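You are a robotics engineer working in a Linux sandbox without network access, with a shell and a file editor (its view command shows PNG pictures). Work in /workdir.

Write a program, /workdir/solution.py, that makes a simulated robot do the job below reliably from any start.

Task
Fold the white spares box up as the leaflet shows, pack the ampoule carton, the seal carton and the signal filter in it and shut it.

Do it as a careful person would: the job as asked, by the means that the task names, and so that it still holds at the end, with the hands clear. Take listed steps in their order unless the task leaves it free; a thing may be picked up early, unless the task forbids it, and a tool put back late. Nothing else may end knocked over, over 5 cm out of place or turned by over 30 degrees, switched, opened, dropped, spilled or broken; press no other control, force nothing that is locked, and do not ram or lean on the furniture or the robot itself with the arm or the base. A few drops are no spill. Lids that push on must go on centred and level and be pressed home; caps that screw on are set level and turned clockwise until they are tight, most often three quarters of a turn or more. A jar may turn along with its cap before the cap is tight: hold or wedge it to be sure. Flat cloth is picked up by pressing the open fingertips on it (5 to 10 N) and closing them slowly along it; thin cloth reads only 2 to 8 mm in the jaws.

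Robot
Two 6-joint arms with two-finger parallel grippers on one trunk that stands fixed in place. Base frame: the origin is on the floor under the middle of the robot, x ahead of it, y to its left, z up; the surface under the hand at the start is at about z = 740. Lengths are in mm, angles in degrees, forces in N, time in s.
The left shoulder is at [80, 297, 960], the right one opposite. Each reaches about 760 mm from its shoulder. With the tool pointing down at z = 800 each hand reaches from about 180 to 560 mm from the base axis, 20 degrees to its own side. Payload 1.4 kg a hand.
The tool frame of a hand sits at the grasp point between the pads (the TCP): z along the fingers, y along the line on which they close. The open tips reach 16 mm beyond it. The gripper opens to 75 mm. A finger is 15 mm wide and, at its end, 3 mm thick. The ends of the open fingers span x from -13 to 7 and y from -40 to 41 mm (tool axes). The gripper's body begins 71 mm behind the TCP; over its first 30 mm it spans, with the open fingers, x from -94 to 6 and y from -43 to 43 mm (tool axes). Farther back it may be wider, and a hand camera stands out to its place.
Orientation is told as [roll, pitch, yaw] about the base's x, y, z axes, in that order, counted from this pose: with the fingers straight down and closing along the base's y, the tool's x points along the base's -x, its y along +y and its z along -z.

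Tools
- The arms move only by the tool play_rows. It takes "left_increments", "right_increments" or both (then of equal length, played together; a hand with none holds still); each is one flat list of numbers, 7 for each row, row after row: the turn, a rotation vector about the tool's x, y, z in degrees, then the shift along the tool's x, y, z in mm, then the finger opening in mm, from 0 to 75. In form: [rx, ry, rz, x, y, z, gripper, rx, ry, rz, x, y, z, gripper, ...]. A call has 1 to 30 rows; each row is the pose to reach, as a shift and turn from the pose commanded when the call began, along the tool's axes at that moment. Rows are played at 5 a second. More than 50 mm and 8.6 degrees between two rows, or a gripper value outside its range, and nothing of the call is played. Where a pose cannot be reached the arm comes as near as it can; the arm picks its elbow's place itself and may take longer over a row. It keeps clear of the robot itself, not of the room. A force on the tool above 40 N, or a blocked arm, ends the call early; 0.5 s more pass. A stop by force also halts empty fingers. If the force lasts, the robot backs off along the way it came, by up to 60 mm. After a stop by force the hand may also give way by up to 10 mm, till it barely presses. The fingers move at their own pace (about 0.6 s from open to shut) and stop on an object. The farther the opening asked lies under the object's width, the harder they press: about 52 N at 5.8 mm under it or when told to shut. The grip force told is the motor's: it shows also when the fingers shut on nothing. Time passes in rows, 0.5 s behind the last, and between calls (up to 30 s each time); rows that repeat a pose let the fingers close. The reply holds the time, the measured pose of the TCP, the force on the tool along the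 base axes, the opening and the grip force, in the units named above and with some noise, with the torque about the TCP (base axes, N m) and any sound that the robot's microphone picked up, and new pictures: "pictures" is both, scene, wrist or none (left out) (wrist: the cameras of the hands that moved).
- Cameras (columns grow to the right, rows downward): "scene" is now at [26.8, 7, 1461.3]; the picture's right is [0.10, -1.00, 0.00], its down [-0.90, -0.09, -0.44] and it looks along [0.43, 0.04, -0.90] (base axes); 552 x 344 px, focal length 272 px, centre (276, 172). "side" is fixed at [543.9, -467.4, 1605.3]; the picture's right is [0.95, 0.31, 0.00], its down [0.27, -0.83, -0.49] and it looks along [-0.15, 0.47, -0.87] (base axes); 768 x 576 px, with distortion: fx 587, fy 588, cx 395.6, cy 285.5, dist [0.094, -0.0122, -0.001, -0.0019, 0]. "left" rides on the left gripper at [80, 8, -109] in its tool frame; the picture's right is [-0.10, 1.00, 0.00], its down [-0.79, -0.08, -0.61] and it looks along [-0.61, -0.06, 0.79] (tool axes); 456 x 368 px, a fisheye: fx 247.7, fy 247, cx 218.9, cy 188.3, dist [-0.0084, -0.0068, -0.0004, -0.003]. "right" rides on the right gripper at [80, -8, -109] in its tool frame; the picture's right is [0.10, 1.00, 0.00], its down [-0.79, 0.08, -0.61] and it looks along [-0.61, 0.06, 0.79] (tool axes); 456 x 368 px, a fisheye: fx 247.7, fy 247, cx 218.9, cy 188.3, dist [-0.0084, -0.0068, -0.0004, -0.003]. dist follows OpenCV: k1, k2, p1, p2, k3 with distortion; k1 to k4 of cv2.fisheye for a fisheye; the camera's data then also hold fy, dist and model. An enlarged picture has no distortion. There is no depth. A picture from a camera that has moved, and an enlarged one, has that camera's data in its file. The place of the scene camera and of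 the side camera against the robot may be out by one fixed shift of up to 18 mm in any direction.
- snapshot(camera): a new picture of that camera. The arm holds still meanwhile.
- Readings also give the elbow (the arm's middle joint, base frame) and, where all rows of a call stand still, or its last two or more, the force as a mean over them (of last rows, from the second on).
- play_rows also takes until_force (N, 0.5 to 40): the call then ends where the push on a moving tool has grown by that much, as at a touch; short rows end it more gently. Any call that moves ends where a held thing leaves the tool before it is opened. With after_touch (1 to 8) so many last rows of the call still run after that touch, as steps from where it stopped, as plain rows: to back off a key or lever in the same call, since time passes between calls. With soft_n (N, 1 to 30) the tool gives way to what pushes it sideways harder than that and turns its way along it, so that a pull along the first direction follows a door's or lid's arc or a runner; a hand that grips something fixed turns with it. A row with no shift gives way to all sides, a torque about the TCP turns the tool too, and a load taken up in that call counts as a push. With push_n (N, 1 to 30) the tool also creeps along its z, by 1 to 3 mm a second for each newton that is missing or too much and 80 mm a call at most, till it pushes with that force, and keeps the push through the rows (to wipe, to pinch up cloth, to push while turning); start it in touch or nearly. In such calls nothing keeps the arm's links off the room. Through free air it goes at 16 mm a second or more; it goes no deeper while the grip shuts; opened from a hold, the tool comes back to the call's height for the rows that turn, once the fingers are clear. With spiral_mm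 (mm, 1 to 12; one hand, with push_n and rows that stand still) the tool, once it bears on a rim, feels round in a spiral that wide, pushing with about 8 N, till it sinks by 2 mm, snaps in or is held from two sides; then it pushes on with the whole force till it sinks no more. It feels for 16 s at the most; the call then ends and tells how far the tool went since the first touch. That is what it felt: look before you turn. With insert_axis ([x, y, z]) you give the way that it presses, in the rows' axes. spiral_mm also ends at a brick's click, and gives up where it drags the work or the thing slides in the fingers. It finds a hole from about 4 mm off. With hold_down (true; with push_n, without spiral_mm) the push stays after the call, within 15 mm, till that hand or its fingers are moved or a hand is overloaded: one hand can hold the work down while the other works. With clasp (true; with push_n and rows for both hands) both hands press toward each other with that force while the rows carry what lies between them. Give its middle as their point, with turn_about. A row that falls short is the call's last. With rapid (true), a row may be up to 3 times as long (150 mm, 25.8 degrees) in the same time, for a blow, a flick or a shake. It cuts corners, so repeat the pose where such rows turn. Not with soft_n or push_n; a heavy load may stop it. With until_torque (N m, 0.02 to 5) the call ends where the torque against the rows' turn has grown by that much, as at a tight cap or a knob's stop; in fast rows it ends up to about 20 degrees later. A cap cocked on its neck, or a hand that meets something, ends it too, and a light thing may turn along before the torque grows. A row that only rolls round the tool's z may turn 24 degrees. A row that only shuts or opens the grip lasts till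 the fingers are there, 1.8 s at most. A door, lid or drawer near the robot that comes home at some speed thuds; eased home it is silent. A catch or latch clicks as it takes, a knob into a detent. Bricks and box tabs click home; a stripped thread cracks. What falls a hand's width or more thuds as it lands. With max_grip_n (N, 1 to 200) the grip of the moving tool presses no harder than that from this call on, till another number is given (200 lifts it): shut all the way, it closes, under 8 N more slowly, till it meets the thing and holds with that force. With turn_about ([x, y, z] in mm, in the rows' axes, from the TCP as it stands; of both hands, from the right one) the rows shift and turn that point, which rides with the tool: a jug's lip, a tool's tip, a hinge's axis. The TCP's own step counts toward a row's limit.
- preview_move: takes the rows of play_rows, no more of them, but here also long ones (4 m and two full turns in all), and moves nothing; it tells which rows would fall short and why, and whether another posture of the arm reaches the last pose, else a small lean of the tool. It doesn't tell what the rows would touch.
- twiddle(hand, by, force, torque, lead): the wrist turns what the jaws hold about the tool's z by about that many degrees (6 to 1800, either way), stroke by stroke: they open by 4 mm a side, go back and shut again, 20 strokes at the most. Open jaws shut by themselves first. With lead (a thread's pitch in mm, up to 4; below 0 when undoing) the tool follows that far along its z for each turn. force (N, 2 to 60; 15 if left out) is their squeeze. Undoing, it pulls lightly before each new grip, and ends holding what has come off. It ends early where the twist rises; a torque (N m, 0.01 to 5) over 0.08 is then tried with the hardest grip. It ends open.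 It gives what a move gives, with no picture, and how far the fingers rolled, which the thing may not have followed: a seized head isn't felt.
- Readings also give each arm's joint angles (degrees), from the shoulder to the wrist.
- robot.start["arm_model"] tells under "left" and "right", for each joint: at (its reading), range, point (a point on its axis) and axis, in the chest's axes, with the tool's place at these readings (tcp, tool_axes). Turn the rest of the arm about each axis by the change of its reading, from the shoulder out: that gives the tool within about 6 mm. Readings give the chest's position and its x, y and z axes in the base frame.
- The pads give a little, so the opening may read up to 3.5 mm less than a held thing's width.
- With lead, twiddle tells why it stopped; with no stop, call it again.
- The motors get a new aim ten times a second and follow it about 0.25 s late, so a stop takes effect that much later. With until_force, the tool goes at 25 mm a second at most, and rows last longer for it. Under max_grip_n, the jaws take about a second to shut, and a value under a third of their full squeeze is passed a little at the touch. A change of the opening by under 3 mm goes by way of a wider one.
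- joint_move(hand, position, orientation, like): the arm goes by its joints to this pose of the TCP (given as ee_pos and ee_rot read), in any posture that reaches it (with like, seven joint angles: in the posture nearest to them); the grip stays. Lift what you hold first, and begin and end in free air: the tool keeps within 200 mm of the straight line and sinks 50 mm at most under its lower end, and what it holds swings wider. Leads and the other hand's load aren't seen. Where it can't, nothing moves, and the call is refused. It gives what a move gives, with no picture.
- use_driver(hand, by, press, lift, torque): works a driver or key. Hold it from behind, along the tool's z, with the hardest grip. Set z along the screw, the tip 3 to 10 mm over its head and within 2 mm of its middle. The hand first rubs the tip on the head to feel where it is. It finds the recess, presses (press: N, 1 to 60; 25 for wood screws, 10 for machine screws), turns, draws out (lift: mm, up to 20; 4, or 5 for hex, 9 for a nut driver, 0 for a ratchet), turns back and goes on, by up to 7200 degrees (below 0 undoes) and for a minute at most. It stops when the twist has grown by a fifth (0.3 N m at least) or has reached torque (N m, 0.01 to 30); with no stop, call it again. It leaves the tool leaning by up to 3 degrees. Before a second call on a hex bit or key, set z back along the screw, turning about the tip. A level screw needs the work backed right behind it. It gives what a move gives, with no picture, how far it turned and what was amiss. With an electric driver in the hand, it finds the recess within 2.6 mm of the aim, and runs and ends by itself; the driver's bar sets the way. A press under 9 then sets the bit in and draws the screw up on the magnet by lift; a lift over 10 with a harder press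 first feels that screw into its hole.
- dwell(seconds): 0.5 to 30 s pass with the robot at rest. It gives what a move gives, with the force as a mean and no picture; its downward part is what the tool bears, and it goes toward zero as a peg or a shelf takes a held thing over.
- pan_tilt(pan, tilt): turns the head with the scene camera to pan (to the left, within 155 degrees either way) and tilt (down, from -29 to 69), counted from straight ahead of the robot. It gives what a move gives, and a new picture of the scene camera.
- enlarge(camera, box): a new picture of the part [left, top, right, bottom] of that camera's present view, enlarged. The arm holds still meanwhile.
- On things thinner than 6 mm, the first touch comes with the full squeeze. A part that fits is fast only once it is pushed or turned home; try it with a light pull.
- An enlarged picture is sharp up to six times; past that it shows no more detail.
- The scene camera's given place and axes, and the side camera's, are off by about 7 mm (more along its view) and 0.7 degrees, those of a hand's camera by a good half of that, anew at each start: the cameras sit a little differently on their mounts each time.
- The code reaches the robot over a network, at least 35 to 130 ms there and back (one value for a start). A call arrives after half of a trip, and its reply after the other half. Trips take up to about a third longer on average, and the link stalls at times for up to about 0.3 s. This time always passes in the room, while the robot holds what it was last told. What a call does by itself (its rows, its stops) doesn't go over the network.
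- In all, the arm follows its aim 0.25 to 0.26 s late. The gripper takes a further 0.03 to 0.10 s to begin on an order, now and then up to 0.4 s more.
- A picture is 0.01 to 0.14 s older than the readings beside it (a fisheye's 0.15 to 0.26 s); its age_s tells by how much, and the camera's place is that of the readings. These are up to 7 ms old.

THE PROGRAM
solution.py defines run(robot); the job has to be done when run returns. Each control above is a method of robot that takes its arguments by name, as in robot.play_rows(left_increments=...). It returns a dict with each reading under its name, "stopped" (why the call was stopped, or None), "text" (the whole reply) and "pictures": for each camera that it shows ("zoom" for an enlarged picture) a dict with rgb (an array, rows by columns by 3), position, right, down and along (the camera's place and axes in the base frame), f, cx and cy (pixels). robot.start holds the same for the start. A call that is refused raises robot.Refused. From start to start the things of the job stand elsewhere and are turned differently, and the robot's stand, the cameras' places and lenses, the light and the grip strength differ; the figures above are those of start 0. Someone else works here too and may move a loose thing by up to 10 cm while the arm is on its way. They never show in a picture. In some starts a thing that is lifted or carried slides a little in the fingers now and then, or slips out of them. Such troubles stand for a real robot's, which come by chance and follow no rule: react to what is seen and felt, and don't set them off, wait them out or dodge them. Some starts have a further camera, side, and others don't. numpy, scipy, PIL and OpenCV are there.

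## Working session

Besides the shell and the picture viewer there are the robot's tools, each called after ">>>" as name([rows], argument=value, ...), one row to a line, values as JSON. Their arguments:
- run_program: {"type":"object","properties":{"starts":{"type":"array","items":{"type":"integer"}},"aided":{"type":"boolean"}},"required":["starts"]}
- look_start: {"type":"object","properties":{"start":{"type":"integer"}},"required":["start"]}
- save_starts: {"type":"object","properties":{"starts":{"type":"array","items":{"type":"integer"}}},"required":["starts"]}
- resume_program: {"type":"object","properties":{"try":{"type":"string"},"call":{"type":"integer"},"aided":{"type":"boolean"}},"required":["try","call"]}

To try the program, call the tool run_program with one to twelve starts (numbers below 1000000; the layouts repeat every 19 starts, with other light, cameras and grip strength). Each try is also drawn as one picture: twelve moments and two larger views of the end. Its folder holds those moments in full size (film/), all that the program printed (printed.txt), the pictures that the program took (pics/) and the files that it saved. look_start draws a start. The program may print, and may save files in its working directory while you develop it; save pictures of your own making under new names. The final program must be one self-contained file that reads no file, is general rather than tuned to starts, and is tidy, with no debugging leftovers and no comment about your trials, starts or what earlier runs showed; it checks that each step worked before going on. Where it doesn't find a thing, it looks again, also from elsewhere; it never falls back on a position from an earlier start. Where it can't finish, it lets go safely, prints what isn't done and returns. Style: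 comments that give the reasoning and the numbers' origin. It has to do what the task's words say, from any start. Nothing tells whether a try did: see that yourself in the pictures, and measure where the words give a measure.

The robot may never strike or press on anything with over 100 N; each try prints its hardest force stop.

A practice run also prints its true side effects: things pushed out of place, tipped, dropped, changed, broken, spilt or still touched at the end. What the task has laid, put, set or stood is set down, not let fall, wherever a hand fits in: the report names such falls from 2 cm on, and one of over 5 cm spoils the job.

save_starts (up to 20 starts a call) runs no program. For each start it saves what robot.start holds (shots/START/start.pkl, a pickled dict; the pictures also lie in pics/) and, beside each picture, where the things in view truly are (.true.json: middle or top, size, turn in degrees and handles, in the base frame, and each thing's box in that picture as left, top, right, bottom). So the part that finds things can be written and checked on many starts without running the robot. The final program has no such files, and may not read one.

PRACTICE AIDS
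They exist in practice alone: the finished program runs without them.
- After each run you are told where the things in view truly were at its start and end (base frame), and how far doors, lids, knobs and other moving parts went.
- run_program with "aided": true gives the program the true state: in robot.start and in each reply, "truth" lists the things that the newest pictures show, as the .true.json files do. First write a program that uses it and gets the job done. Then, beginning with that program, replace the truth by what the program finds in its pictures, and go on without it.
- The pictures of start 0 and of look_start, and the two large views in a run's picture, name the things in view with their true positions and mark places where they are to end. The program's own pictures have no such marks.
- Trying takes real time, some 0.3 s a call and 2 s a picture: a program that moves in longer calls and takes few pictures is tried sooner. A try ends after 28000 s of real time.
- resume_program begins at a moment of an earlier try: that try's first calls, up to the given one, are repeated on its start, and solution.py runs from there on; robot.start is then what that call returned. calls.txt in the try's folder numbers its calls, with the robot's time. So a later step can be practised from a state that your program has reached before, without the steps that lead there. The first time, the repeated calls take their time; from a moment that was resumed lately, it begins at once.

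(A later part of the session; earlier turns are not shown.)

```bash
cd /workdir; cat src/job.py; cat src/arm.py
```

```text
# ---------------------------------------------------------------- seeing where things are
# Wrist roll (toward the other arm), lean to the side, lean ahead, height: wide turns make each joint's zero show.
SURVEY_POSES = [(0, 0, 0, 170), (-35, -22, 12, 110), (-70, 15, -15, 90), (-105, -20, 0, 130), (-135, 18, 15, 80),
                (-90, 25, 18, 60), (-60, -28, -12, 60), (-20, 26, -10, 110), (20, -25, 0, 70), (55, 20, 14, 90),
                (70, -15, -15, 120), (10, 0, 18, 50)]


class Sight:
    """What the robot knows of the box and what is around it, and how it looks."""

    def __init__(self, robot):
        self.rig = Rig(robot)
        self.box = self.around = self.scene = None
        self.scene_error = np.zeros(3), np.eye(3)
        self.items = {}
        self.wary = 0       # more room (mm) that the hands ask for after a step has gone wrong

    # -- room for the hands
    def room(self, arm, pose):
        """By how much (mm) a pose is within the arm's reach and clear of the platform and the leaflet."""
        q, spare = arm.joints(pose)
        slack = np.minimum(q - arm.limits[:, 0], arm.limits[:, 1] - q).min()
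        p, R = arm.chain(q)[:2]
        points = p + HAND @ R.T
        platform = np.maximum(points[:, 0] - PLATFORM[-1, 0], points[:, 2] - PLATFORM[-1, 2]).min()
        foot = np.linalg.norm(points[:, :2] - arm.points[0, :2], axis=1).min() - 70
        tips = np.array([[0, side * (pose.gap / 2 + 3), 16] for side in (-1, 1)])
        leaflet = self.around.off_leaflet(pose.p + np.r_[HAND, tips] @ pose.R.T)
        room = min(spare - 10, 3 * slack, platform - 6, foot, leaflet)      # a degree of a joint is worth about 3 mm
        if pose.push[2] < 0:    # there must be table under a push, and the wrist counts as blocked from 3 N m on
            room = min(room, self.around.on_table(pose.p + pose.R @ pose.at), 20 * (3 - abs(arm.torques(q, pose.push, pose.at)[0][3])))
        return room

    def top_between(self, a, b, but=None):
        """The height that a fingertip must keep between two places. Beyond 65 mm aside only the hand's body can strike."""
        if self.box is None:
            return TABLE + 50
        points = np.vstack([self.box.edges()] + [item.outline() for name, item in self.items.items() if name != but])
        way, offset = (b - a)[:2], (points - a)[:, :2]
        aside = np.linalg.norm(offset - np.clip(offset @ way / (way @ way + 1), 0, 1)[:, None] * way, axis=1)
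        return max(TABLE, (points[:, 2] - np.interp(aside, [65, 75, 130, 140], [0, 55, 55, 300])).max())

    def fly(self, arm, pose):
        """An empty hand, over everything, to a pose in free air."""
        self.rig.travel(arm, pose, max(self.top_between(arm.goal.p, pose.p) + 50, TABLE + 100))

    def park(self, *arms):
        for arm in arms or self.rig.arms:
            if not arm.in_step or np.linalg.norm(arm.goal.p - arm.park().p) > 1:
                self.fly(arm, arm.park())

    def watch(self, arm, point):
        """Stand a hand aside, with its camera looking at a point where the other hand is to work."""
        R = tool_axes([0.25, -arm.side, -0.6], UP)
        poses = [Pose(np.array([x, point[1] + arm.side * aside, TABLE + 170]), R, 75) for aside in (340, 300) for x in (300, 340)]
        pose = next((pose for pose in poses if self.room(arm, pose) > 5), arm.park())
        if np.linalg.norm(pose.p - arm.goal.p) > 30:
            self.fly(arm, pose)

    # -- the first look round
    def scene_view(self, point=None, width=0):
        """A picture of the scene camera, or one enlarged to this width (mm) around a point."""
        if point is None:
            view = View(self.rig.call('snapshot', camera='scene')['pictures']['scene'], (2, 0.15))
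        else:
            middle, half = self.scene.project(point), np.array([0.5, 0.33]) * width * self.scene.f / np.linalg.norm(point - self.scene.p)
            size = self.scene.rgb.shape[1::-1]
            corners = np.r_[middle - half, middle + half].clip(0, size * 2).astype(int).tolist()
            view = View(self.rig.call('enlarge', camera='scene', box=corners)['pictures']['zoom'], (2, 0.15))
        view.p, view.R = view.p + self.scene_error[0], self.scene_error[1] @ view.R
        return self.rig.covered(view, 3)

    def survey(self):
        """Find the blank, the table and the leaflet. The blank, whose size is known, sets the scene camera right."""
        self.park()
        for pan, tilt in ((0, 62), (0, 55), (12, 60), (-12, 60)):
            self.rig.call('pan_tilt', pan=pan, tilt=tilt)
            self.scene = view = self.scene_view()
            p, R, view.doubt = view.p, view.R, (12, 0.7)
            box = find_blank(view)
            if box is not None:
                with suppress(Trouble):
                    self.around, self.box = Surroundings(view, box), box
                    self.scene_error = view.p - p, view.R @ R.T
                    log('survey', box.o, box.yaw, 'leaflet', self.around.foot, 'edge', self.around.table[:, 0, 0].min(), T())  # DEV
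                    return
        raise Trouble('the blank and the leaflet were not found')

    def sighting(self, arm, roll, aside, ahead, height, spread):
        """Where the hand's camera truly is in one pose, by a picture of the flat blank. None if that cannot be told."""
        outline = self.box.edges()[EDGE_BEYOND < 0][::3]
        R = rv([arm.side * aside, ahead, 0]) @ rv([0, 0, arm.side * roll]) @ DOWN
        choices = [Pose(np.array([x, arm.side * y, TABLE + height]), R, 0) for x in (270, 310, 350, 390) for y in range(-120, 301, 60)]

        def in_view(pose):
            p, axes = arm.camera(pose.p, pose.R, arm.error)
            d = (outline - p) @ axes
            return np.sum((abs(d[:, 0]) < 0.9 * d[:, 2]) & (abs(d[:, 1] + 0.15 * d[:, 2]) < 0.6 * d[:, 2]))

        pose = next((pose for pose in sorted(choices, key=in_view, reverse=True) if self.room(arm, pose) > 15), None)
        if pose is None:
            return None
        self.rig.travel(arm, pose, TABLE + 60)
        self.rig.rest()
        view = self.rig.hand_view(arm, (25, 4), margin=10)
        with suppress(ValueError):      # no edge in view
            aim(view, self.box, spread)
            information, _ = fit([view], self.box, reaches=(20, 14, 10, 6, 4, 3, 2, 2))
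            shown, due = support(view, self.box, reach=0.5)
            if due > 80 and shown > 0.7 * due:      # where the blank juts out over the pale floor, its edges do not show
                return arm.q, arm.weight, view.p, view.R, information

    def calibrate(self, arm):
        """Learn an arm's errors. That holds only if the blank lay still meanwhile."""
        for _ in range(3):
            sightings, arm.error = [], np.zeros(len(UNKNOWN))
            for pose in SURVEY_POSES:
                sighting = self.sighting(arm, *pose, spread=6 if len(sightings) > 3 else 13)
                if sighting is not None:
                    sightings.append(sighting)
                    misses = arm.calibrate(sightings)
            log('cal', arm.name, len(sightings), misses, 't%.0f' % Count.clock, T())  # DEV
            self.park(arm)
            before = self.box
            self.search({})
            if self.box.distance(before) < 6 and len(sightings) >= 7:
                return
        raise Trouble('the %s arm could not be calibrated' % arm.name)

    # -- keeping track of the box
    def match(self, views, loose):
        """Fit the box to these views. It may have slid by 3 cm under the hands."""
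        keep(self, views, loose)  # DEV
        box = likeliest(views, self.box, loose, 32, 6)
        folds = {name: 2 for name in NAMES[1:] if abs(box.angle[name]) > 3} | dict.fromkeys(loose, 6)
        _, error = fit(views, box, place=(4, 1.5), tilt=(0.8, 0.2), folds=folds, reaches=(7, 5, 3, 2, 2))
        seen(box, views, error)  # DEV
        counts = [np.sum([support(view, box, only, 1) for view in views], 0) for only in (None, ~moving_with(loose))]
        if not any(due > 50 and shown > 0.5 * due for shown, due in counts):
            raise Trouble('the box is not where it was thought to be')
        self.box = box

    def look(self, arm, loose={}):
        """Bring the box's place and creases up to date, for the sake of one hand."""
        rig = self.rig
        rig.rest()
        # What error this arm has left is put on the box, so that it cancels when the hand reaches for it.
        self.match([rig.hand_view(arm, (0.3, 0.1)), rig.hand_view(rig.other(arm), (3, 0.5)), self.scene_view(self.box(0, 50, 30), 620)], loose)

    def search(self, loose):
        """Find the box anew, with the arms out of the way. Someone may have moved it by 10 cm."""
        view = self.scene_view()
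        for _ in range(3):
            self.box = likeliest([view], self.box, loose, 120, 24)
            with suppress(Trouble):
                close = self.scene_view(self.box(0, 50, 30), 700)
                close.doubt = (0, 0)
                return self.match([close], loose)
        raise Trouble('the box was not found')

    # -- finding the items
    def spot(self, arm, name):
        """An item as a hand's camera sees it, or None."""
        self.rig.rest()
        return self.note(find_item(self.rig.hand_view(arm, (0, 0)), name, self.around))

    def note(self, item):
        if item is not None:
            self.items[item.name] = item
            noted(item)  # DEV
        return item

    def locate(self, name):
        """Find an item: where it was, where the scene picture has its colour, then with each hand from several places."""
        self.park()
        known = [self.items.pop(name).p] if name in self.items else []
        for p in known + item_guesses(self.scene_view(), name, self.around):
            if self.note(find_item(self.scene_view(p, 260), name, self.around)):
                return self.items[name]
        for places in ([(250, 520)], [(230, 430), (350, 360), (230, 230), (350, 180), (230, 40)]):
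            for arm in self.rig.arms:
                for x, y in places:
                    p = np.array([x, arm.side * y, TABLE + 190.0])
                    self.fly(arm, arm.eased(Pose(p, DOWN, 75).raised(max(0, self.top_between(p, p) + 50 - p[2]))))
                    if self.spot(arm, name):
                        return self.items[name]
                self.park(arm)
        raise Trouble('the %s was not found' % name)


# ---------------------------------------------------------------- the arms
JOINTS = [0, 1, 3, 4, 5, 6]                         # the third of the seven readings is no joint
STIFFNESS = np.array([80.0, 80, 80, 12, 10, 10])    # N m/rad, from pressing on the table: command against reading
FLEX = np.array([0.03, 0.03, 0.05, 0.45, 0.5, 0.45])  # degrees per N m that a joint bends without its motor reading it
TIP = np.array([0.0, 0.0, 16.0])                    # the fingers' end, in the tool frame
# What is unknown of an arm, and by how much: joint zeros, further flex under its own weight, shift and turn of its
# foot, shift and turn of its camera.
UNKNOWN = np.array([1, 1.5, 1, 4, 4, 4] + [0.01, 0.05, 0.1, 0.3, 0.4, 0.01] + [25, 25, 10, 0.5, 1.2, 1] + [4] * 3 + [0.5] * 3)
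WORK = np.array([370.0, 0.0, TABLE])                # the foot's turn is counted about the middle of the work


@dataclass
class Pose:
    """Where a hand truly is to be, and the force that it is to exert there at the tool point `at`."""
    p: np.ndarray
    R: np.ndarray
    gap: float
    push: np.ndarray = field(default_factory=lambda: np.zeros(3))
    at: np.ndarray = field(default_factory=lambda: TIP)

    def but(self, **changes):
        return replace(self, **changes)

    def raised(self, height):
        return replace(self, p=self.p + height * UP, push=np.zeros(3))

    def toward(self, other, t):
        """Part of the way to another pose. The fingers go at once: they take small steps badly."""
        return Pose(self.p + t * (other.p - self.p), rv(t * to_rv(other.R @ self.R.T)) @ self.R, other.gap,
                    self.push + t * (other.push - self.push), self.at + t * (other.at - self.at))


def touching(point, R, gap, at=TIP, push=(0, 0, 0)):
    """The pose that has the tool point `at` on this point."""
    at = np.array(at, float)
    return Pose(point - R @ at, R, gap, np.array(push, float), at)


def finger_points(gap, side):
    """Corners of one finger in the tool frame: 3 mm thick at its end, widening toward the gripper's body."""
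    return np.array([(x, side * (gap / 2 + y), z) for x, y, z in [
        (6, 0, 16), (6, 3.5, 16), (-7, 0, 16), (-7, 3.5, 16), (6, 0, -70), (6, 24, -70), (-94, 0, -60), (-94, 22, -70)]])


def block(xs, ys, zs):
    return np.array([(x, y, z) for x in xs for y in ys for z in zs], float)


BODY = block((6, -94), (-63, 63), (-71, -160))      # as wide as the robot's own guard takes it to be
JAWS = block((6, -70), (-57, 57), (-20, -71))       # likewise
LENS = block((65, 95), (-23, 23), (-94, -124))
HAND = np.r_[BODY, JAWS, LENS]
PLATFORM = block((-200, 165), (-400, 400), (840,))      # the top of the robot's platform, from where its guard stops a hand


class Arm:
    """One arm: its kinematics, its errors as the hand camera shows them, its readings and its aim."""

    def __init__(self, name, start):
        model, chest = start['arm_model'][name], np.array(start['chest position'])
        self.name, self.side = name, 1 if name == 'left' else -1
        self.q0, self.limits = np.array(model['at'])[JOINTS], np.array(model['range'])[JOINTS]
        self.points = np.array(model['point'])[JOINTS] + chest
        self.axes = np.array([unit(model['axis'][j]) for j in JOINTS])
        self.p0, self.R0 = model['tcp'] + chest, Rot.from_matrix(np.array(model['tool_axes']).T).as_matrix()
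        self.skew = [np.cross(np.eye(3), axis) for axis in self.axes]
        # The arm lies in an upright plane; there its links are complex numbers (outward + i upward), the hand pointing down.
        centre = self.points[5] + self.axes[5] * ((self.points[4] - self.points[5]) @ self.axes[5])
        plane = np.cross(self.axes[1], UP) + 1j * UP
        self.wrist, self.shoulder = (centre - self.p0) @ self.R0, (self.points[1] - self.points[0]) @ plane
        self.links = np.diff(np.r_[self.points[1:4], [centre]] @ plane) * [1, 1, -1j / np.exp(1j * np.angle(self.R0[:, 2] @ plane))]
        self.sense = np.sign([self.axes[0] @ UP, 1, 1, 1, self.axes[4] @ plane.real, self.axes[5] @ self.R0[:, 2]])
        self.zero = np.zeros(6)
        self.zero = self.q0 - self.solve(self.p0, self.R0)[0]
        self.error = np.zeros(len(UNKNOWN))
        self.read(start)
        self.sent = self.told                       # the commanded pose, in the robot's own reckoning
        self.goal, self.trim, self.in_step = Pose(self.p, self.R, 75), np.zeros(3), False
        view = View(start['pictures'][name])
        self.mount = (view.p - self.told[0]) @ self.told[1], self.told[1].T @ view.R

    def chain(self, q):
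        """The tool's place and axes, and each joint's point and axis, at these joint angles."""
        R, t, points, axes = np.eye(3), np.zeros(3), [], []
        for K, axis, point, d in zip(self.skew, self.axes, self.points, np.radians(q - self.q0)):
            points.append(R @ point + t)
            axes.append(R @ axis)
            Q = np.eye(3) + np.sin(d) * K + (1 - np.cos(d)) * K @ K
            t, R = t + R @ (point - Q @ point), R @ Q
        return R @ self.p0 + t, R @ self.R0, np.array(points), np.array(axes)

    def solve(self, p, R):
        """Joint angles for a pose, and by how much (mm) the wrist is within the reach of upper arm and forearm."""
        upper, fore, last = self.links
        wrist = p + R @ self.wrist - self.points[0]
        bearing = np.arctan2(wrist[1], wrist[0])
        out, across = np.array([np.cos(bearing), np.sin(bearing), 0]), np.array([-np.sin(bearing), np.cos(bearing), 0])
        pitch = np.arctan2(-R[:, 2] @ out, -R[2, 2])
        span = wrist @ out + 1j * wrist[2] - self.shoulder - last * np.exp(-1j * pitch)
        inner = np.arccos(np.clip((abs(span) ** 2 - abs(upper) ** 2 - abs(fore) ** 2) / (2 * abs(upper * fore)), -1, 1))
        elbow = inner + np.angle(fore / upper)
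        shoulder = np.angle((upper + fore * np.exp(-1j * elbow)) / span)
        hinge = np.sin(pitch) * UP - np.cos(pitch) * out
        q = [bearing, shoulder, elbow, pitch - shoulder - elbow, np.arcsin(R[:, 2] @ across), np.arctan2(-hinge @ R[:, 1], hinge @ R[:, 0])]
        return self.sense * np.degrees(q) + self.zero, abs(upper) + abs(fore) - abs(span)

    def torques(self, q, force, at):
        """What a force on the tool point `at` does to the joints, and what the arm's own weight does (N m)."""
        p, R, points, axes = self.chain(q)
        masses = [(1, (points[1] + points[2]) / 2, 15), (2, (points[2] + points[3]) / 2, 12), (3, points[4], 6),
                  (5, p + R @ [-30, 0, -100], 9)]   # last joint that bears it, place, weight in N: rough guesses do
        weight = sum(-cross(axes, place - points)[:, 2] * newtons * (np.arange(6) <= last) for last, place, newtons in masses)
        return cross(axes, p + R @ at - points) @ force / 1000, weight / 1000

    def truly(self, q, load, weight, error):
        """The tool's true pose at these readings."""
        p, R, _, _ = self.chain(q + error[:6] + error[6:12] * weight + FLEX * (weight + load))
        turn = rv(error[15:18])
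        return WORK + turn @ (p - WORK) + error[12:15], turn @ R

    def camera(self, p, R, error):
        return p + R @ (self.mount[0] + error[18:21]), R @ rv(error[21:24]) @ self.mount[1]

    def joints(self, pose):
        """The joint command that brings about a pose and its push, and the reach that is left."""
        turn = rv(self.error[15:18])
        p = WORK + turn.T @ (pose.p - WORK - self.error[12:15])
        q, spare = self.solve(p, turn.T @ pose.R)
        load, weight = self.torques(q, -pose.push, pose.at)
        return q - self.error[:6] - self.error[6:12] * weight - FLEX * (weight + load) - np.degrees(load / STIFFNESS), spare

    def command(self, pose):
        """The pose to ask for, in the robot's own reckoning."""
        q = np.clip(self.joints(pose.but(p=pose.p + self.trim))[0], *(self.limits + [2, -2]).T)
        return Pose(*self.chain(q)[:2], pose.gap)

    def eased(self, pose):
        """High up or far out the hand cannot point straight down. This leans it outward, as far as it must."""
        axis = unit(np.cross(pose.p - self.points[0], UP))
        for lean in range(0, 40, 4):
            leaning = pose.but(R=rv(lean * axis) @ pose.R)
            q, spare = self.joints(leaning)
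            if q[3] < self.limits[3, 1] - 6 and spare > 5:
                return leaning
        return pose

    def read(self, reply):
        key = self.name + '_'
        self.told = np.array(reply[key + 'ee_pos']), Rot.from_euler('xyz', reply[key + 'ee_rot'], degrees=True).as_matrix() @ DOWN
        self.q = self.solve(*self.told)[0]
        self.force, self.gap, self.grip = np.array(reply[key + 'contact_force']), reply[key + 'finger_gap'], reply[key + 'grasp_force']
        self.load, self.weight = self.torques(self.q, self.force, np.zeros(3))
        self.load += self.chain(self.q)[3] @ reply[key + 'ft_torque']
        self.p, self.R = self.truly(self.q, self.load, self.weight, self.error)

    def point(self, at):
        return self.p + np.asarray(at, float) @ self.R.T

    def calibrate(self, sightings):
        """Fit the arm's errors to where its camera truly was: (joints, weight, place, axes, information) each."""
        # The model is good to about half a millimetre and 0.15 degrees, however good a picture is.
        floor = np.diag([0.5] * 3 + [0.15] * 3) ** 2
        scales = [np.linalg.cholesky(np.linalg.inv(np.linalg.inv(s[4] + 1e-3 * np.eye(6)) / 4 + floor)).T for s in sightings]

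        def misses(error):
            out = [error / UNKNOWN]
            for (q, weight, p, R, _), scale in zip(sightings, scales):
                p1, R1 = self.camera(*self.truly(q, 0, weight, error), error)
                out.append(scale @ np.r_[p - p1, to_rv(R @ R1.T)])
            return np.concatenate(out)

        result = least_squares(misses, self.error, loss='soft_l1', f_scale=2, x_scale=UNKNOWN, ftol=1e-3)
        self.error = result.x
        self.p, self.R = self.truly(self.q, self.load, self.weight, self.error)
        self.goal = Pose(self.p, self.R, self.goal.gap)
        return np.sqrt(np.mean(result.fun[len(UNKNOWN):].reshape(-1, 6) ** 2, 1))

    def park(self):
        """Beside the table's near corner, out of the scene camera's view of it."""
        return Pose(np.array([250.0, 520 * self.side, 930]), DOWN, self.goal.gap)


class Rig:
    """The robot, moved by true poses."""

    def __init__(self, robot):
        self.robot, self.clicks = robot, 0
        self.arms = [Arm(name, robot.start) for name in ('left', 'right')]

    def call(self, control, **arguments):
        try:
            reply = getattr(self.robot, control)(**arguments)
        except self.robot.Refused as refusal:
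            raise Trouble('%s was refused: %s' % (control, refusal))
        self.clicks += sum(line.count('click') for line in reply['text'].splitlines() if line.startswith('heard'))
        if 'clock' in reply:
            for arm in self.arms:
                arm.read(reply)
        return reply

    def other(self, arm):
        return self.arms[arm is self.arms[0]]

    def play(self, paths, **options):
        """Play a row for each pose, of one arm or of both together. Tells whether the rows ran to their end."""
        count = max(map(len, paths.values()))
        ahead = {arm: [arm.command(pose) for pose in path + path[-1:] * (count - len(path))] for arm, path in paths.items()}
        for arm, path in paths.items():
            arm.goal = path[-1]
        slips = 0
        while all(ahead.values()):
            ahead = self.in_rows(ahead)
            arguments, played = {}, 30
            for arm, rows in ahead.items():
                p, R = arm.sent
                arguments[arm.name + '_increments'] = [float(x) for row in rows[:30] for x in (*to_rv(R.T @ row.R), *(row.p - p) @ R, row.gap)]
                arm.sent = rows[:30][-1].p, rows[:30][-1].R
            reply = self.call('play_rows', **arguments, **options)
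            if reply['stopped'] or 'out of reach' in reply['text']:
                short = max(np.linalg.norm(arm.sent[0] - arm.told[0]) for arm in ahead)
                upset = self.arms if reply['stopped'] else list(ahead)      # a stop also takes the other hand's push away
                for arm in upset:
                    arm.sent, arm.in_step = arm.told, False
                # Card that only brushes both pads counts as held, and its going stops the call. The rest is then played on.
                slip = re.search(r'row (\d+).*left the tool', reply['text'])
                if slip and slips < 4:
                    played, slips, count = int(slip[1]) - 1, slips + 1, len(rows)
                    ahead = {arm: ahead.get(arm) or [arm.command(arm.goal)] * count for arm in self.arms}
                elif reply['stopped'] or short > 12:
                    for arm in upset:
                        arm.goal = Pose(arm.p, arm.R, arm.goal.gap)
                    return False
            ahead = {arm: rows[played:] for arm, rows in ahead.items()}
        return True

    @staticmethod
    def in_rows(commands):
        """The same commands with more between them where need be: a row may be 50 mm and 8.6 degrees long."""
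        rows = {arm: [] for arm in commands}
        for step in zip(*commands.values()):
            starts = [rows[arm][-1] if rows[arm] else Pose(*arm.sent, 0) for arm in commands]
            parts = 1 + int(max(max(np.linalg.norm(b.p - a.p) / 49, np.linalg.norm(to_rv(b.R @ a.R.T)) / 8.5) for a, b in zip(starts, step)))
            for arm, a, b in zip(commands, starts, step):
                rows[arm] += [a.toward(b, (k + 1) / parts) for k in range(parts)]
        return rows

    @staticmethod
    def line(start, *poses, speed=120, spin=40):
        """Rows, five a second, that go through these poses at this speed (mm/s) and spin (degrees/s)."""
        rows = []
        for a, b in zip((start,) + poses, poses):
            count = int(max(np.linalg.norm(b.p - a.p) / speed, np.linalg.norm(to_rv(b.R @ a.R.T)) / spin) * 5 - 1e-6) + 1
            rows += [a.toward(b, (k + 1) / count) for k in range(count)]
        return rows

    def go(self, arm, *poses, speed=120, spin=40, **options):
        return self.play({arm: self.line(arm.goal, *poses, speed=speed, spin=spin)}, **options)

    def must(self, arm, *poses, **options):
        if not self.go(arm, *poses, **options):
            raise Trouble('the %s hand was stopped on its way' % arm.name)

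    def together(self, goals, speed, spin=15):
        """Both hands, each to its pose, so that they arrive at the same time."""
        count = max(len(self.line(arm.goal, pose, speed=speed, spin=spin)) for arm, pose in goals.items())
        if not self.play({arm: [arm.goal.toward(pose, (k + 1) / count) for k in range(count)] for arm, pose in goals.items()}):
            raise Trouble('the hands were stopped on their way')

    def insist(self, goals):
        """The same, and then lower the aims till the hands are as low as they should be, with up to 14 N more."""
        for _ in range(5):
            self.together(goals, 30)
            high = {arm: (arm.point(pose.at) - pose.p - pose.R @ pose.at)[2] for arm, pose in goals.items()}
            if max(high.values()) < 2.5:
                break
            for arm in goals:
                arm.trim[2] = max(arm.trim[2] - np.clip(high[arm], -4, 10), -30)

    def settle(self, arm):
        """Friction leaves the hand a millimetre or three short; aim that much farther from now on."""
        arm.trim = arm.trim + np.clip(arm.goal.p - arm.p, -4, 4)

    def travel(self, arm, pose, height):
        """Up to a clear height, across, and down to a pose in free air."""
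        arm.trim = np.zeros(3)
        start, end = [arm.eased(end.raised(max(0, height - end.p[2]))) for end in (arm.goal, pose)]
        rows = self.line(arm.goal, start, speed=200)
        if not arm.in_step:     # after a stop the commanded pose is unknown, and only a joint move sets it anew
            self.play({arm: rows})
            log('  resync', arm.name, arm.sent[0] - arm.told[0])  # DEV
            arm.sent, rows = arm.told, []
            with suppress(Trouble):
                self.call('joint_move', hand=arm.name, position=arm.told[0].tolist(), like=np.insert(arm.q, 2, 0).tolist(),
                          orientation=Rot.from_matrix(arm.told[1] @ DOWN).as_euler('xyz', degrees=True).tolist())
                arm.in_step = True
        # The hand turns as its joints would, so that the wrist never has to pass its stop.
        (q0, _), (q1, _) = arm.joints(start), arm.joints(end)
        ways = [arm.eased(start.toward(end, t).but(R=arm.truly(q0 + t * (q1 - q0), 0, 0, arm.error)[1])) for t in (0.25, 0.5, 0.75)]
        rows += self.line(start, *ways, end, speed=230, spin=42) + self.line(end, pose, speed=200)
        if not self.play({arm: rows}):
            raise Trouble('the %s hand was stopped on its way' % arm.name)

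    def cover(self, view, arm, margin):
        """Mark what an arm hides in a view."""
        for side in (-1, 1):
            view.hide(arm.point(finger_points(arm.gap, side)), margin)
        view.hide(arm.point(block((6, -30, -94), (-46, 46), (-71, -100))), margin)
        if np.linalg.norm(view.p - arm.point(arm.mount[0])) > 30:
            view.hide(arm.point(np.r_[LENS, block((0, -75), (-30, 30), (-100, -200))]), margin)
            points = arm.chain(arm.q)[2]
            for a, b in zip(points[1:4], points[2:5]):
                view.hide(np.r_[a + block(*[(-50, 50)] * 3), b + block(*[(-50, 50)] * 3)], margin)

    def hand_view(self, arm, doubt, margin=5):
        """A picture of a hand's camera, placed by the calibrated arm."""
        view = View(self.call('snapshot', camera=arm.name)['pictures'][arm.name], doubt)
        view.p, view.R = arm.camera(arm.p, arm.R, arm.error)
        return self.covered(view, margin)

    def covered(self, view, margin):
        if view.fisheye is None:
            view.hide(PLATFORM, 4)
        for arm in self.arms:
            self.cover(view, arm, margin)
        return view

    def rest(self):
        self.call('dwell', seconds=0.5)     # a fisheye's picture is up to a quarter of a second old
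```

```bash
cd /workdir; cat lv; cat sm; cat src/dev.py | head -100; ./lv 062/41 'roll_front' 60
```

```text
#!/bin/bash
# usage: lv RUN/START [FROM] [N]  compact log view
d=$(ls -d /workdir/runs/$(printf %03d ${1%/*})_start${1#*/})
sed -n "/${2:-.}/,\$p" $d/log.txt | sed -E -e 's/ (s[-+]|fe[-+]|top|iw|w[-+])=[-0-9]+\??//g' -e 's/ +/ /g' | cut -c1-${W:-175} | head -${3:-40}
#!/usr/bin/env python3
import sys,glob,re
for d in sorted(glob.glob('/workdir/runs/%03d_start*'%int(sys.argv[1])),key=lambda d:int(d.split('start')[1])):
    out=[]
    for l in open(d+'/log.txt'):
        w=l.split()
        if not w: continue
        if w[0]=='MARK': out.append('%s@%d#%s'%(w[1][:9],float(w[3]),w[2]))
        elif w[0]=='trouble': out.append('t')
        elif w[0]=='TROUBLE': out.append('['+' '.join(x for x in l.split('|')[0].split()[1:] if '=' not in x and x not in('the','was','is','its','it'))[:34]+']')
        elif w[0]=='END': out.append(l.strip()[:150])
        elif re.match(r'\w*Error',w[0]): out.append(l.strip()[:100])
    print(d.split('start')[1]+':',*out)


# ---------------------------------------------------------------- DEV
import pickle, base64
np.set_printoptions(precision=1, suppress=True, linewidth=220)
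def log(*a):
    with open('log.txt', 'a') as f: print(*a, file=f)
LONG = {'side-':'left side','side+':'right side','front ear-':'left front ear','front ear+':'right front ear','back ear-':'left back ear','back ear+':'right back ear','front':'front wall','top':'wall top','inner':'inner wall','back':'back wall','lid':'lid','wing-':'left lid wing','wing+':'right lid wing','flap':'lid flap'}
SHORT = {k: k.replace('front ear','fe').replace('back ear','be').replace('side','s').replace('wing','w').replace('front','fw').replace('inner','iw').replace('back','bw').replace('flap','fl') for k in LONG}
class Count:
    misses = []; last = {}; clock = 0; truth = {}; pics = 0
    def __init__(s, robot, n=0): s._r = robot; s.n = n
    def __getattr__(s, k):
        f = getattr(s._r, k)
        if k in ('start', 'Refused'): return f
        def call(**kw):
            s.n += 1; r = f(**kw); Count.clock = r.get('clock', Count.clock)
            Count.truth = {t['name'].replace('white spares box ', ''): t for t in r.get('truth') or []} or Count.truth
            for l in r['text'].split('\n'):
                if l and not l.startswith(('clock', 'left_', 'right_', 'chest', 'head', 'stops so far', 'left joints', 'right joints', 'taken', 'waited')) and 'of its own' not in l: log('    >', k, l[:200])
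            return r
        return call
def T(names=None):
    t = Count.truth; b = t.get('white spares box')
    return ' '.join('%s=%.0f' % (SHORT[k], t[v]['now']) for k, v in LONG.items() if v in t and (k in names if names else abs(t[v]['now']) >= 1)) + (' | %d %d %d y%d t%d' % (*b['centre'], b['yaw'], b['tilt']) if b else '')
def state(job, tag, arm, astride, name):
    log(name, tag, 't%.0f' % Count.clock, np.array(astride.measured(arm)), 'N %.0f Fe %.0f' % (arm.force[2], arm.force @ astride.inward), 'g', arm.gap, arm.grip, 'lag %.0f' % np.linalg.norm(arm.sent[0] - arm.told[0]), T([name]).split(' y')[0][:-4])
def hand(job, tag, arm, at=TIP):
    log(tag, arm.name[0], 't%.0f' % Count.clock, job.box.local(arm.point(at)), 'F', arm.force @ job.box.R, 'g', arm.gap, arm.grip, T())
def draw(view, box, S=2):
    im = view.rgb[..., ::-1].copy(); im[view.hidden > 0] = im[view.hidden > 0] // 2 + np.uint8([40, 0, 0])
    im = cv2.resize(im, None, fx=S, fy=S, interpolation=cv2.INTER_CUBIC)
    _, _, px, n, _ = visible_edges(view, box)
    if len(px):
        ok = steps(view, px, n, 1)[1].max(1) > STEP
        for p, o in zip(px, ok): cv2.circle(im, tuple(np.round(((p + .5) * S - .5) * 16).astype(int).tolist()), 16, (0, 200, 0) if o else (0, 0, 255), -1, cv2.LINE_AA, 4)
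    return im
def noted(item):
    t = Count.truth.get(item.name); log('  item', item.name, item.p[:2], item.yaw, 't%.0f' % Count.clock, t and ('TRUE', t['centre'], t['yaw'], t['tilt']))
def keep(job, views, loose):
    with open('views.pkl', 'ab') as f:
        pickle.dump((Count.pics + 1, job.rig.robot.n, [{**{k: x for k, x in v.__dict__.items() if k not in ('level', 'rgb', 'hidden')}, 'hidden': cv2.imencode('.png', v.hidden)[1]} for v in views], job.box.__dict__, dict(loose), {k: Count.truth[v]['now'] for k, v in LONG.items() if v in Count.truth}, Count.truth.get('white spares box')), f)
def seen(b, views, error):
    Count.pics += 1
    ims = [draw(v, b) for v in views]; ims = [cv2.resize(i, (i.shape[1] * 600 // i.shape[0], 600), interpolation=cv2.INTER_AREA) for i in ims]
    cv2.imwrite('fit%03d.jpg' % Count.pics, np.hstack(ims))
    log('  look%d' % Count.pics, *['%d/%d' % support(v, b, reach=1) for v in views], b.o - [0, 0, TABLE], 'y%.1f' % b.yaw, ' '.join('%s=%.0f' % (SHORT[k], a) + ('?' if error[k] > 2 else '') for k, a in b.angle.items() if abs(a) >= 1), '  TRUE', T())
def zoom(job, P, w=110, cam='scene'):
    c = job.rig.robot.snapshot(camera=cam)['pictures'][cam]; v = View(c); (u, r), w = v.project(np.array(P, float)), 2 * w * c['f'] / np.linalg.norm(P - v.p)
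    job.rig.robot.enlarge(camera=cam, box=[int(u - w), int(r - w * .62), int(u + w), int(r + w * .62)]); job.rig.call('dwell', seconds=.5)
def plain(o):
    if isinstance(o, (list, tuple)): return type(o)(plain(x) for x in o)
    if isinstance(o, dict): return {k: plain(x) for k, x in o.items()}
    if type(o).__name__ in globals() and isinstance(globals()[type(o).__name__], type) and hasattr(o, '__dict__'):
        return {'__c': type(o).__name__, **{k: plain(x) for k, x in o.__dict__.items() if k != 'robot' and not isinstance(x, Count)}}
    return o
def unplain(o):
    if isinstance(o, (list, tuple)): return type(o)(unplain(x) for x in o)
    if isinstance(o, dict):
        d = {k: unplain(x) for k, x in o.items() if k != '__c'}
        if '__c' not in o: return d
        x = object.__new__(globals()[o['__c']]); x.__dict__.update(d); return x
    return o
def mark(job, name):
    with open('mark_%s.pkl' % name, 'wb') as f: pickle.dump(dict(n=job.rig.robot.n, t=Count.clock, job=plain(job)), f)
    log('MARK', name, job.rig.robot.n, Count.clock)
STAGES = 'prepare raise_sides turn_ears_in roll_front crease_lid raise_back pack shut'.split()
def run(robot):
    import traceback
    robot = Count(robot); skip = None
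    if RESUME:
        skip, d = min([(r[0], pickle.loads(base64.b64decode(r[1]))) for r in RESUME], key=lambda r: abs(r[1]['t'] - robot.start['clock']))
        robot.n = d['n']; job = unplain(d['job']); job.rig.robot = robot; job.wary = 0
        if abs(robot.start['clock'] - d.get('t', robot.start['clock'])) > 1.5:
            for a in job.rig.arms: a.read(robot.start); a.sent, a.in_step, a.goal = a.told, False, Pose(a.p, a.R, a.gap)
    else: job = Job(robot)
    try:
        for f in STAGES:
            if skip and f != skip: continue
            if not skip: mark(job, f)
            skip = None
            getattr(job, f)()
            if f in LAST.split(','): break
        mark(job, 'end')
    except Exception as e:
        log(traceback.format_exc()[-900:]); print('FAILED', f, repr(e)[:100])
    with suppress(Trouble): job.stand_clear()
    if job.box: job.scene_view(job.box(0, 0, 30), 420)
    log('END', 't%.0f' % Count.clock, T())
    if QUIET:
        job.rig.call('pan_tilt', pan=150, tilt=-29)
        for a in job.rig.arms: job.rig.travel(a, Pose(np.array([120, a.side * 640., 1000]), tool_axes([0, a.side, -.1], UP), 75), 0)ls: cannot access '/workdir/runs/050_start41': No such file or directory
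sed: can't read /log.txt: No such file or directory
```

```bash
cd /workdir; W=200 ./lv 62/41 'MARK roll_front' 36; echo ...; W=200 ./lv 62/41 'MARK pack' 45
```

```text
MARK roll_front 408 737.2
arrange () fine False fits 22 target [355. -40.] 7.499999999999999 score 10
move_box left ['side-', 20, 1] room 26
 look35 229/250 271/307 15/15 [356.8 -70.1 -0.3] y9.1 be-=92 be+=88 TRUE be-=92 be+=88 | 361 -67 742 y9 t0
 look36 242/263 234/269 37/50 [353.2 -42.8 -0.3] y7.6 be-=92 be+=88 TRUE be-=92 be+=88 | 357 -41 741 y8 t0
arrange () fine True fits 18 target [355. -40.] 7.499999999999999 score 10
 look37 173/263 131/135 513/567 [352.7 -43.2 -0. ] y7.7 be-=92 be+=87 TRUE be-=92 be+=88 | 357 -41 741 y8 t0
lifted l t777 [-90.8 -19.9 74.7] F [-1.6 2. -0.4] g 2.1 56.0 be-=92 be+=88 | 359 -41 772 y8 t13
under r t778 [ -22.2 -160.3 5.3] F [-2.9 1. 0.2] g 0.0 40.3 be-=92 be+=88 | 358 -39 772 y8 t13
off r t780 [ -20.4 -160.7 5. ] F [ 0.5 -0.2 -0.8] g 0.0 39.7 be-=92 be+=88 fw=2 bw=2 | 358 -35 747 y9 t3
 look38 124/197 140/167 368/420 [353.8 -32.5 -0.4] y8.9 fw=10 be-=91 be+=87 TRUE be-=92 be+=88 fw=7 | 358 -31 741 y9 t0
rolled r t799 [-23.6 -48.6 37.6] F [-1.2 -1.2 7.6] g 38.4 0.1 be-=92 be+=88 fw=91 | 358 -31 741 y9 t0
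rolled r t800 [-20.5 -48. 22.1] F [1.6 1.3 6.1] g 38.2 0.7 be-=92 be+=88 fw=90 | 358 -31 741 y9 t0
last r t802 [-24.1 -54.1 13.9] F [-2.3 -4.2 3.4] g 32.0 2.0 be-=92 be+=88 fw=90 | 358 -31 741 y9 t0
lift r t804 [-22.7 -74.6 19. ] F [-2.4 -1.7 4.7] g 17.9 21.7 be-=92 be+=88 fw=89 | 358 -31 741 y9 t0
 > play_rows right hand out of reach, approached as far as the arm can: row 1 (row 1: the arm can't take that pose from this posture; short by 0.0 mm and 3.0 degrees)
full r t810 [-14.2 -78.6 5.3] F [2.3 3.3 1.2] g 8.6 55.8 be-=92 be+=88 fw=90 | 359 -31 741 y9 t0
sunk 19 r t814 [-17.9 -78.2 12.2] F [ -6.8 -12.7 14.8] g 12.2 56.6 be-=92 be+=88 fw=91 bw=3 | 359 -31 745 y9 t3
lift r t820 [-11.7 -76.6 5.8] F [ 8.5 6. -0.4] g 9.4 36.9 be-=92 be+=88 fw=90 | 360 -30 741 y10 t0
full r t821 [-20. -80.1 4.6] F [-6.5 -1.3 0.4] g 8.4 56.0 be-=92 be+=88 fw=90 | 360 -30 741 y10 t0
 > play_rows heard: click, click
sunk 5 r t822 [-18.8 -77.6 4.2] F [-5.1 -3.4 10. ] g 8.4 55.7 be-=92 be+=88 fw=90 | 360 -30 741 y10 t0
 look39 229/256 264/304 358/431 [354.4 -31.8 0.1] y9.5 fw=91 be-=92 be+=88 TRUE be-=92 be+=88 fw=90 | 360 -30 741 y10 t0
MARK crease_lid 474 831.4
crease wing+ left -15 -1 room 6
 resync right [-2.2 3.9 12.6]
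 look40 161/175 291/345 393/481 [355.2 -32.4 -0.4] y9.3 fw=90 be-=93 be+=88 TRUE be+=88 fw=90 | 360 -30 741 y10 t0
wing+ land 27.5 t852 [25.7 4.1 -2.1] N 28 Fe 1 g 74.0 0.0 lag 66 | 360 -30
wing+ shut 64.7 t853 [24.7 3.2 -2.5] N 27 Fe -2 g 65.1 3.9 lag 74 | 361 -28
wing+ shut 61.5 t854 [24.3 3.4 -2.4] N 25 Fe -3 g 62.8 1.6 lag 74 | 361 -28
wing+ shut 58.3 t856 [25.7 3.3 -2.4] N 26 Fe -5 g 61.8 13.0 lag 74 | 357 -27
wing+ roll 54.2 t860 [25. 2.9 28.8] N 25 Fe -3 g 54.6 0.0 lag 116 | 357 -27
 look41 132/143 252/306 381/470 [352.4 -27.9 -0.5] y8.5 fw=90 be-=93 be+=88 TRUE be+=88 fw=90 | 357 -27 742 y9 t0
wing+ land 32.0 t868 [33.6 4.3 -1.6] N 26 Fe 2 g 74.5 1.0 lag 53 | 357 -27
wing+ shut 71.4 t870 [33.9 3.3 -1.2] N 27 Fe -3 g 72.5 0.1 lag 63 | 357 -27
wing+ shut 68.2 t871 [34.3 3. -1.4] N 26 Fe -4 g 68.8 0.1 lag 62 | 357 -27
...
MARK pack 703 1211.7
 item ampoule carton [ 457.4 -400.8] 87.0 t1228 ('TRUE', [462.0, -402.0, 750.0], 90.0, 0)
 item ampoule carton [ 454.8 -406.1] 90.0 t1232 ('TRUE', [462.0, -402.0, 750.0], 90.0, 0)
grip ampoule carton r t1238 [ 96.3 -327.4 3.4] F [ 0.5 -0.5 1.6] g 46.7 27.9 be-=92 be+=90 fw=90 bw=44 fl=65 | 364 -77 741 y-1 t0
down ampoule carton r t1242 [ 24.4 -24.2 6. ] F [-0.2 -0.4 -0.4] g 46.7 27.9 be-=92 be+=90 fw=90 bw=44 lid=17 | 364 -77 741 y-1 t0
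 item ampoule carton [ 386.9 -103.2] 179.0 t1246 ('TRUE', [387.0, -102.0, 753.0], 179.0, 0)
 item seal carton [ 358.4 -371. ] 2.0 t1249 ('TRUE', [363.0, -372.0, 750.0], 180.0, 0)
 item seal carton [ 359. -374.1] 179.0 t1253 ('TRUE', [363.0, -372.0, 750.0], 180.0, 0)
grip seal carton r t1258 [ 1.4 -296. 2.9] F [ 0.6 -0.1 0.8] g 40.8 27.1 be-=92 be+=90 fw=90 bw=44 fl=65 | 364 -77 741 y-1 t0
down seal carton r t1263 [21.7 36. 3.7] F [-0.9 -1.7 1.4] g 40.8 26.9 be-=92 be+=90 fw=90 bw=44 lid=17 | 364 -77 741 y-1 t0
 item seal carton [386. -42.1] 1.0 t1266 ('TRUE', [386.0, -41.0, 753.0], 180.0, 0)
 item signal filter [ 388.5 -107.6] 2.0 t1270 ('TRUE', [325.0, 508.0, 750.0], 18.0, 0)
 item ampoule carton [ 384.5 -102.6] 1.0 t1270 ('TRUE', [387.0, -102.0, 753.0], 179.0, 0)
 item seal carton [383.2 -41.5] 0.0 t1270 ('TRUE', [386.0, -41.0, 753.0], 180.0, 0)
 item signal filter [ 388.9 -106.9] 2.0 t1270 ('TRUE', [325.0, 508.0, 750.0], 18.0, 0)
MARK shut 743 1270.1
 look63 87/214 39/68 563/669 [361.5 -74.5 0.6] y-0.4 fw=90 bw=43 lid=19 fl=64 be-=93 be+=87 TRUE be-=92 be+=86 fw=90 bw=44 lid=17 | 364 -77 741 y0 t0
clamped l t1302 [-1.8 23.8 33.4] F [-0.7 1.8 1. ] g 74.8 0.1 be-=100 be+=100 fw=90 bw=91 lid=63 fl=65 | 364 -71 741 y-1 t0
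 look64 129/181 63/95 207/261 [359.5 -71.4 0.6] y-0.8 fw=90 bw=90 lid=64 fl=65 be-=93 be+=87 TRUE be-=99 be+=99 fw=90 bw=91 lid=63 fl=65 | 364 -71 741 y-1 t0
swing r t1310 [ -0.1 -86.5 99.8] F [-1.1 -0.6 1.9] g 74.7 0.1 be-=96 be+=96 fw=90 bw=91 lid=64 fl=65 | 363 -71 741 y-1 t0
swing r t1311 [ -0.4 -72.9 94.8] F [ 3.1 -3.7 -2. ] g 74.7 0.1 be-=95 be+=95 fw=90 bw=91 lid=64 fl=80 | 363 -71 741 y-1 t0
swing r t1313 [ 0.5 -60.1 93.5] F [ -0.9 -15.1 4.2] g 70.9 0.7 be-=96 be+=96 fw=90 bw=91 lid=61 fl=110 | 363 -74 741 y0 t0
tuck r t1317 [ 3.2 -63.2 79.6] F [ -4.2 -18. 11.7] g 55.5 0.0 be-=110 be+=110 fw=91 bw=91 lid=68 fl=101 | 363 -68 741 y0 t0
 clamp [-2.3 18. 35.1] [-0.6 14.9 5.8] [0. 0. 2.] [ -0. 0.1 -30. ]
tuck r t1321 [ 2.1 -65.5 64.8] F [ -3.3 -14.3 9.6] g 39.8 0.1 be-=112 be+=111 fw=90 bw=91 lid=73 fl=97 | 364 -66 743 y0 t1
 clamp [-2.7 15.9 39.1] [-1.6 18.6 8.9] [ 0. 0. -11.6] [ -0. 0.1 -30. ]
 look65 33/93 81/105 239/280 [362.1 -73.8 0.6] y-1.2 fw=91 bw=91 lid=77 fl=83 be-=93 be+=87 TRUE be-=100 be+=100 fw=89 bw=91 lid=74 fl=95 | 365 -74 741 y-1 t0
off r t1329 [ -2.8 -60.7 109. ] F [ 3.2 0.1 -1.7] g 0.1 43.1 be-=100 be+=100 fw=89 bw=91 lid=74 fl=95 | 366 -75 741 y-1 t0
pressed r t1335 [ 5.4 -32.2 82.1] F [-1.4 -4.3 22.6] g 0.1 42.6 be-=89 be+=89 fw=89 bw=86 lid=80 fl=88 | 366 -75 741 y-1 t0
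pressed r t1340 [-34.8 -29.8 79.7] F [ 0.6 -4.6 24. ] g 0.1 42.5 be-=89 be+=89 fw=89 bw=86 lid=80 fl=88 | 359 -84 741 y-5 t0
pressed r t1347 [ 47.6 -36.3 78.1] F [-1.6 -2.6 19.1] g 0.1 42.8 be-=89 be+=89 fw=89 bw=86 lid=80 fl=89 | 370 -94 741 y1 t0
 look66 129/168 118/193 226/290 [ 365. -105.8 -0.1] y-3.1 fw=90 bw=87 lid=80 fl=78 be-=93 be+=87 TRUE fw=89 lid=80 fl=89 | 369 -108 741 y-3 t0
pressed r t1399 [ 8.1 -31.7 82.5] F [-0.8 -4.4 23.9] g 0.1 42.3 fw=89 lid=80 fl=88 | 369 -108 741 y-3 t0
pressed r t1405 [-40.6 -28. 77.1] F [-0.9 -4.8 23.9] g 0.1 43.0 fw=89 bw=86 lid=80 fl=88 | 327 -125 741 y-4 t0
pressed r t1412 [ 50.4 -41.2 74.2] F [-1.3 -3.1 20.3] g 0.1 42.7 be+=89 fw=89 bw=86 lid=80 fl=89 | 374 -148 741 y-4 t0
 look67 137/170 114/180 301/373 [ 369.5 -147.7 -0.6] y-4.9 fw=90 bw=87 lid=79 fl=79 be-=93 be+=86 TRUE fw=89 lid=80 fl=89 | 373 -151 741 y-5 t0
pressed r t1460 [ 6.6 -32.4 83.2] F [-1.3 -4.8 25.1] g 0.1 42.4 fw=89 lid=80 fl=88 | 374 -150 741 y-5 t0
pressed r t1466 [-42.1 -31.1 79.6] F [-0.7 -5.1 26.6] g 0.1 42.7 fw=89 lid=80 fl=88 | 333 -162 741 y-5 t0
pressed r t1473 [ 49.5 -41.1 76.7] F [-1.6 -4.3 20.8] g 0.1 42.6 be+=89 fw=89 bw=86 lid=80 fl=89 | 391 -183 741 y-4 t0
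 look68 139/185 124/180 240/343 [ 388.1 -185.4 -0.2] y-5.2 fw=91 bw=86 lid=84 fl=65? be-=93 be+=86 TRUE fw=89 lid=80 fl=89 | 391 -187 741 y-5 t0
pressed r t1522 [ 4.2 -34.6 83.7] F [-1.8 -3.5 24.7] g 0.1 42.9 fw=89 lid=80 fl=88 | 391 -187 741 y-5 t0
pressed r t1528 [-40.9 -32.9 80.3] F [-0.6 -5. 26. ] g 0.1 42.3 fw=89 lid=80 fl=88 | 353 -195 741 y-6 t0
pressed r t1535 [ 49.8 -44.1 79. ] F [-1.6 -3.4 21.2] g 0.1 42.7 be+=89 fw=89 bw=86 lid=80 fl=89 | 412 -216 741 y-4 t0
 look69 136/198 144/185 242/346 [ 408. -218.4 0.2] y-4.4 fw=96 bw=85 lid=84 fl=74? be-=93 be+=86 TRUE fw=89 lid=80 fl=89 | 411 -218 741 y-4 t0
pressed r t1584 [ 2.7 -40.4 85. ] F [-0.1 -4.2 24.1] g 0.1 42.6 fw=89 lid=80 fl=88 | 412 -218 741 y-4 t0
```

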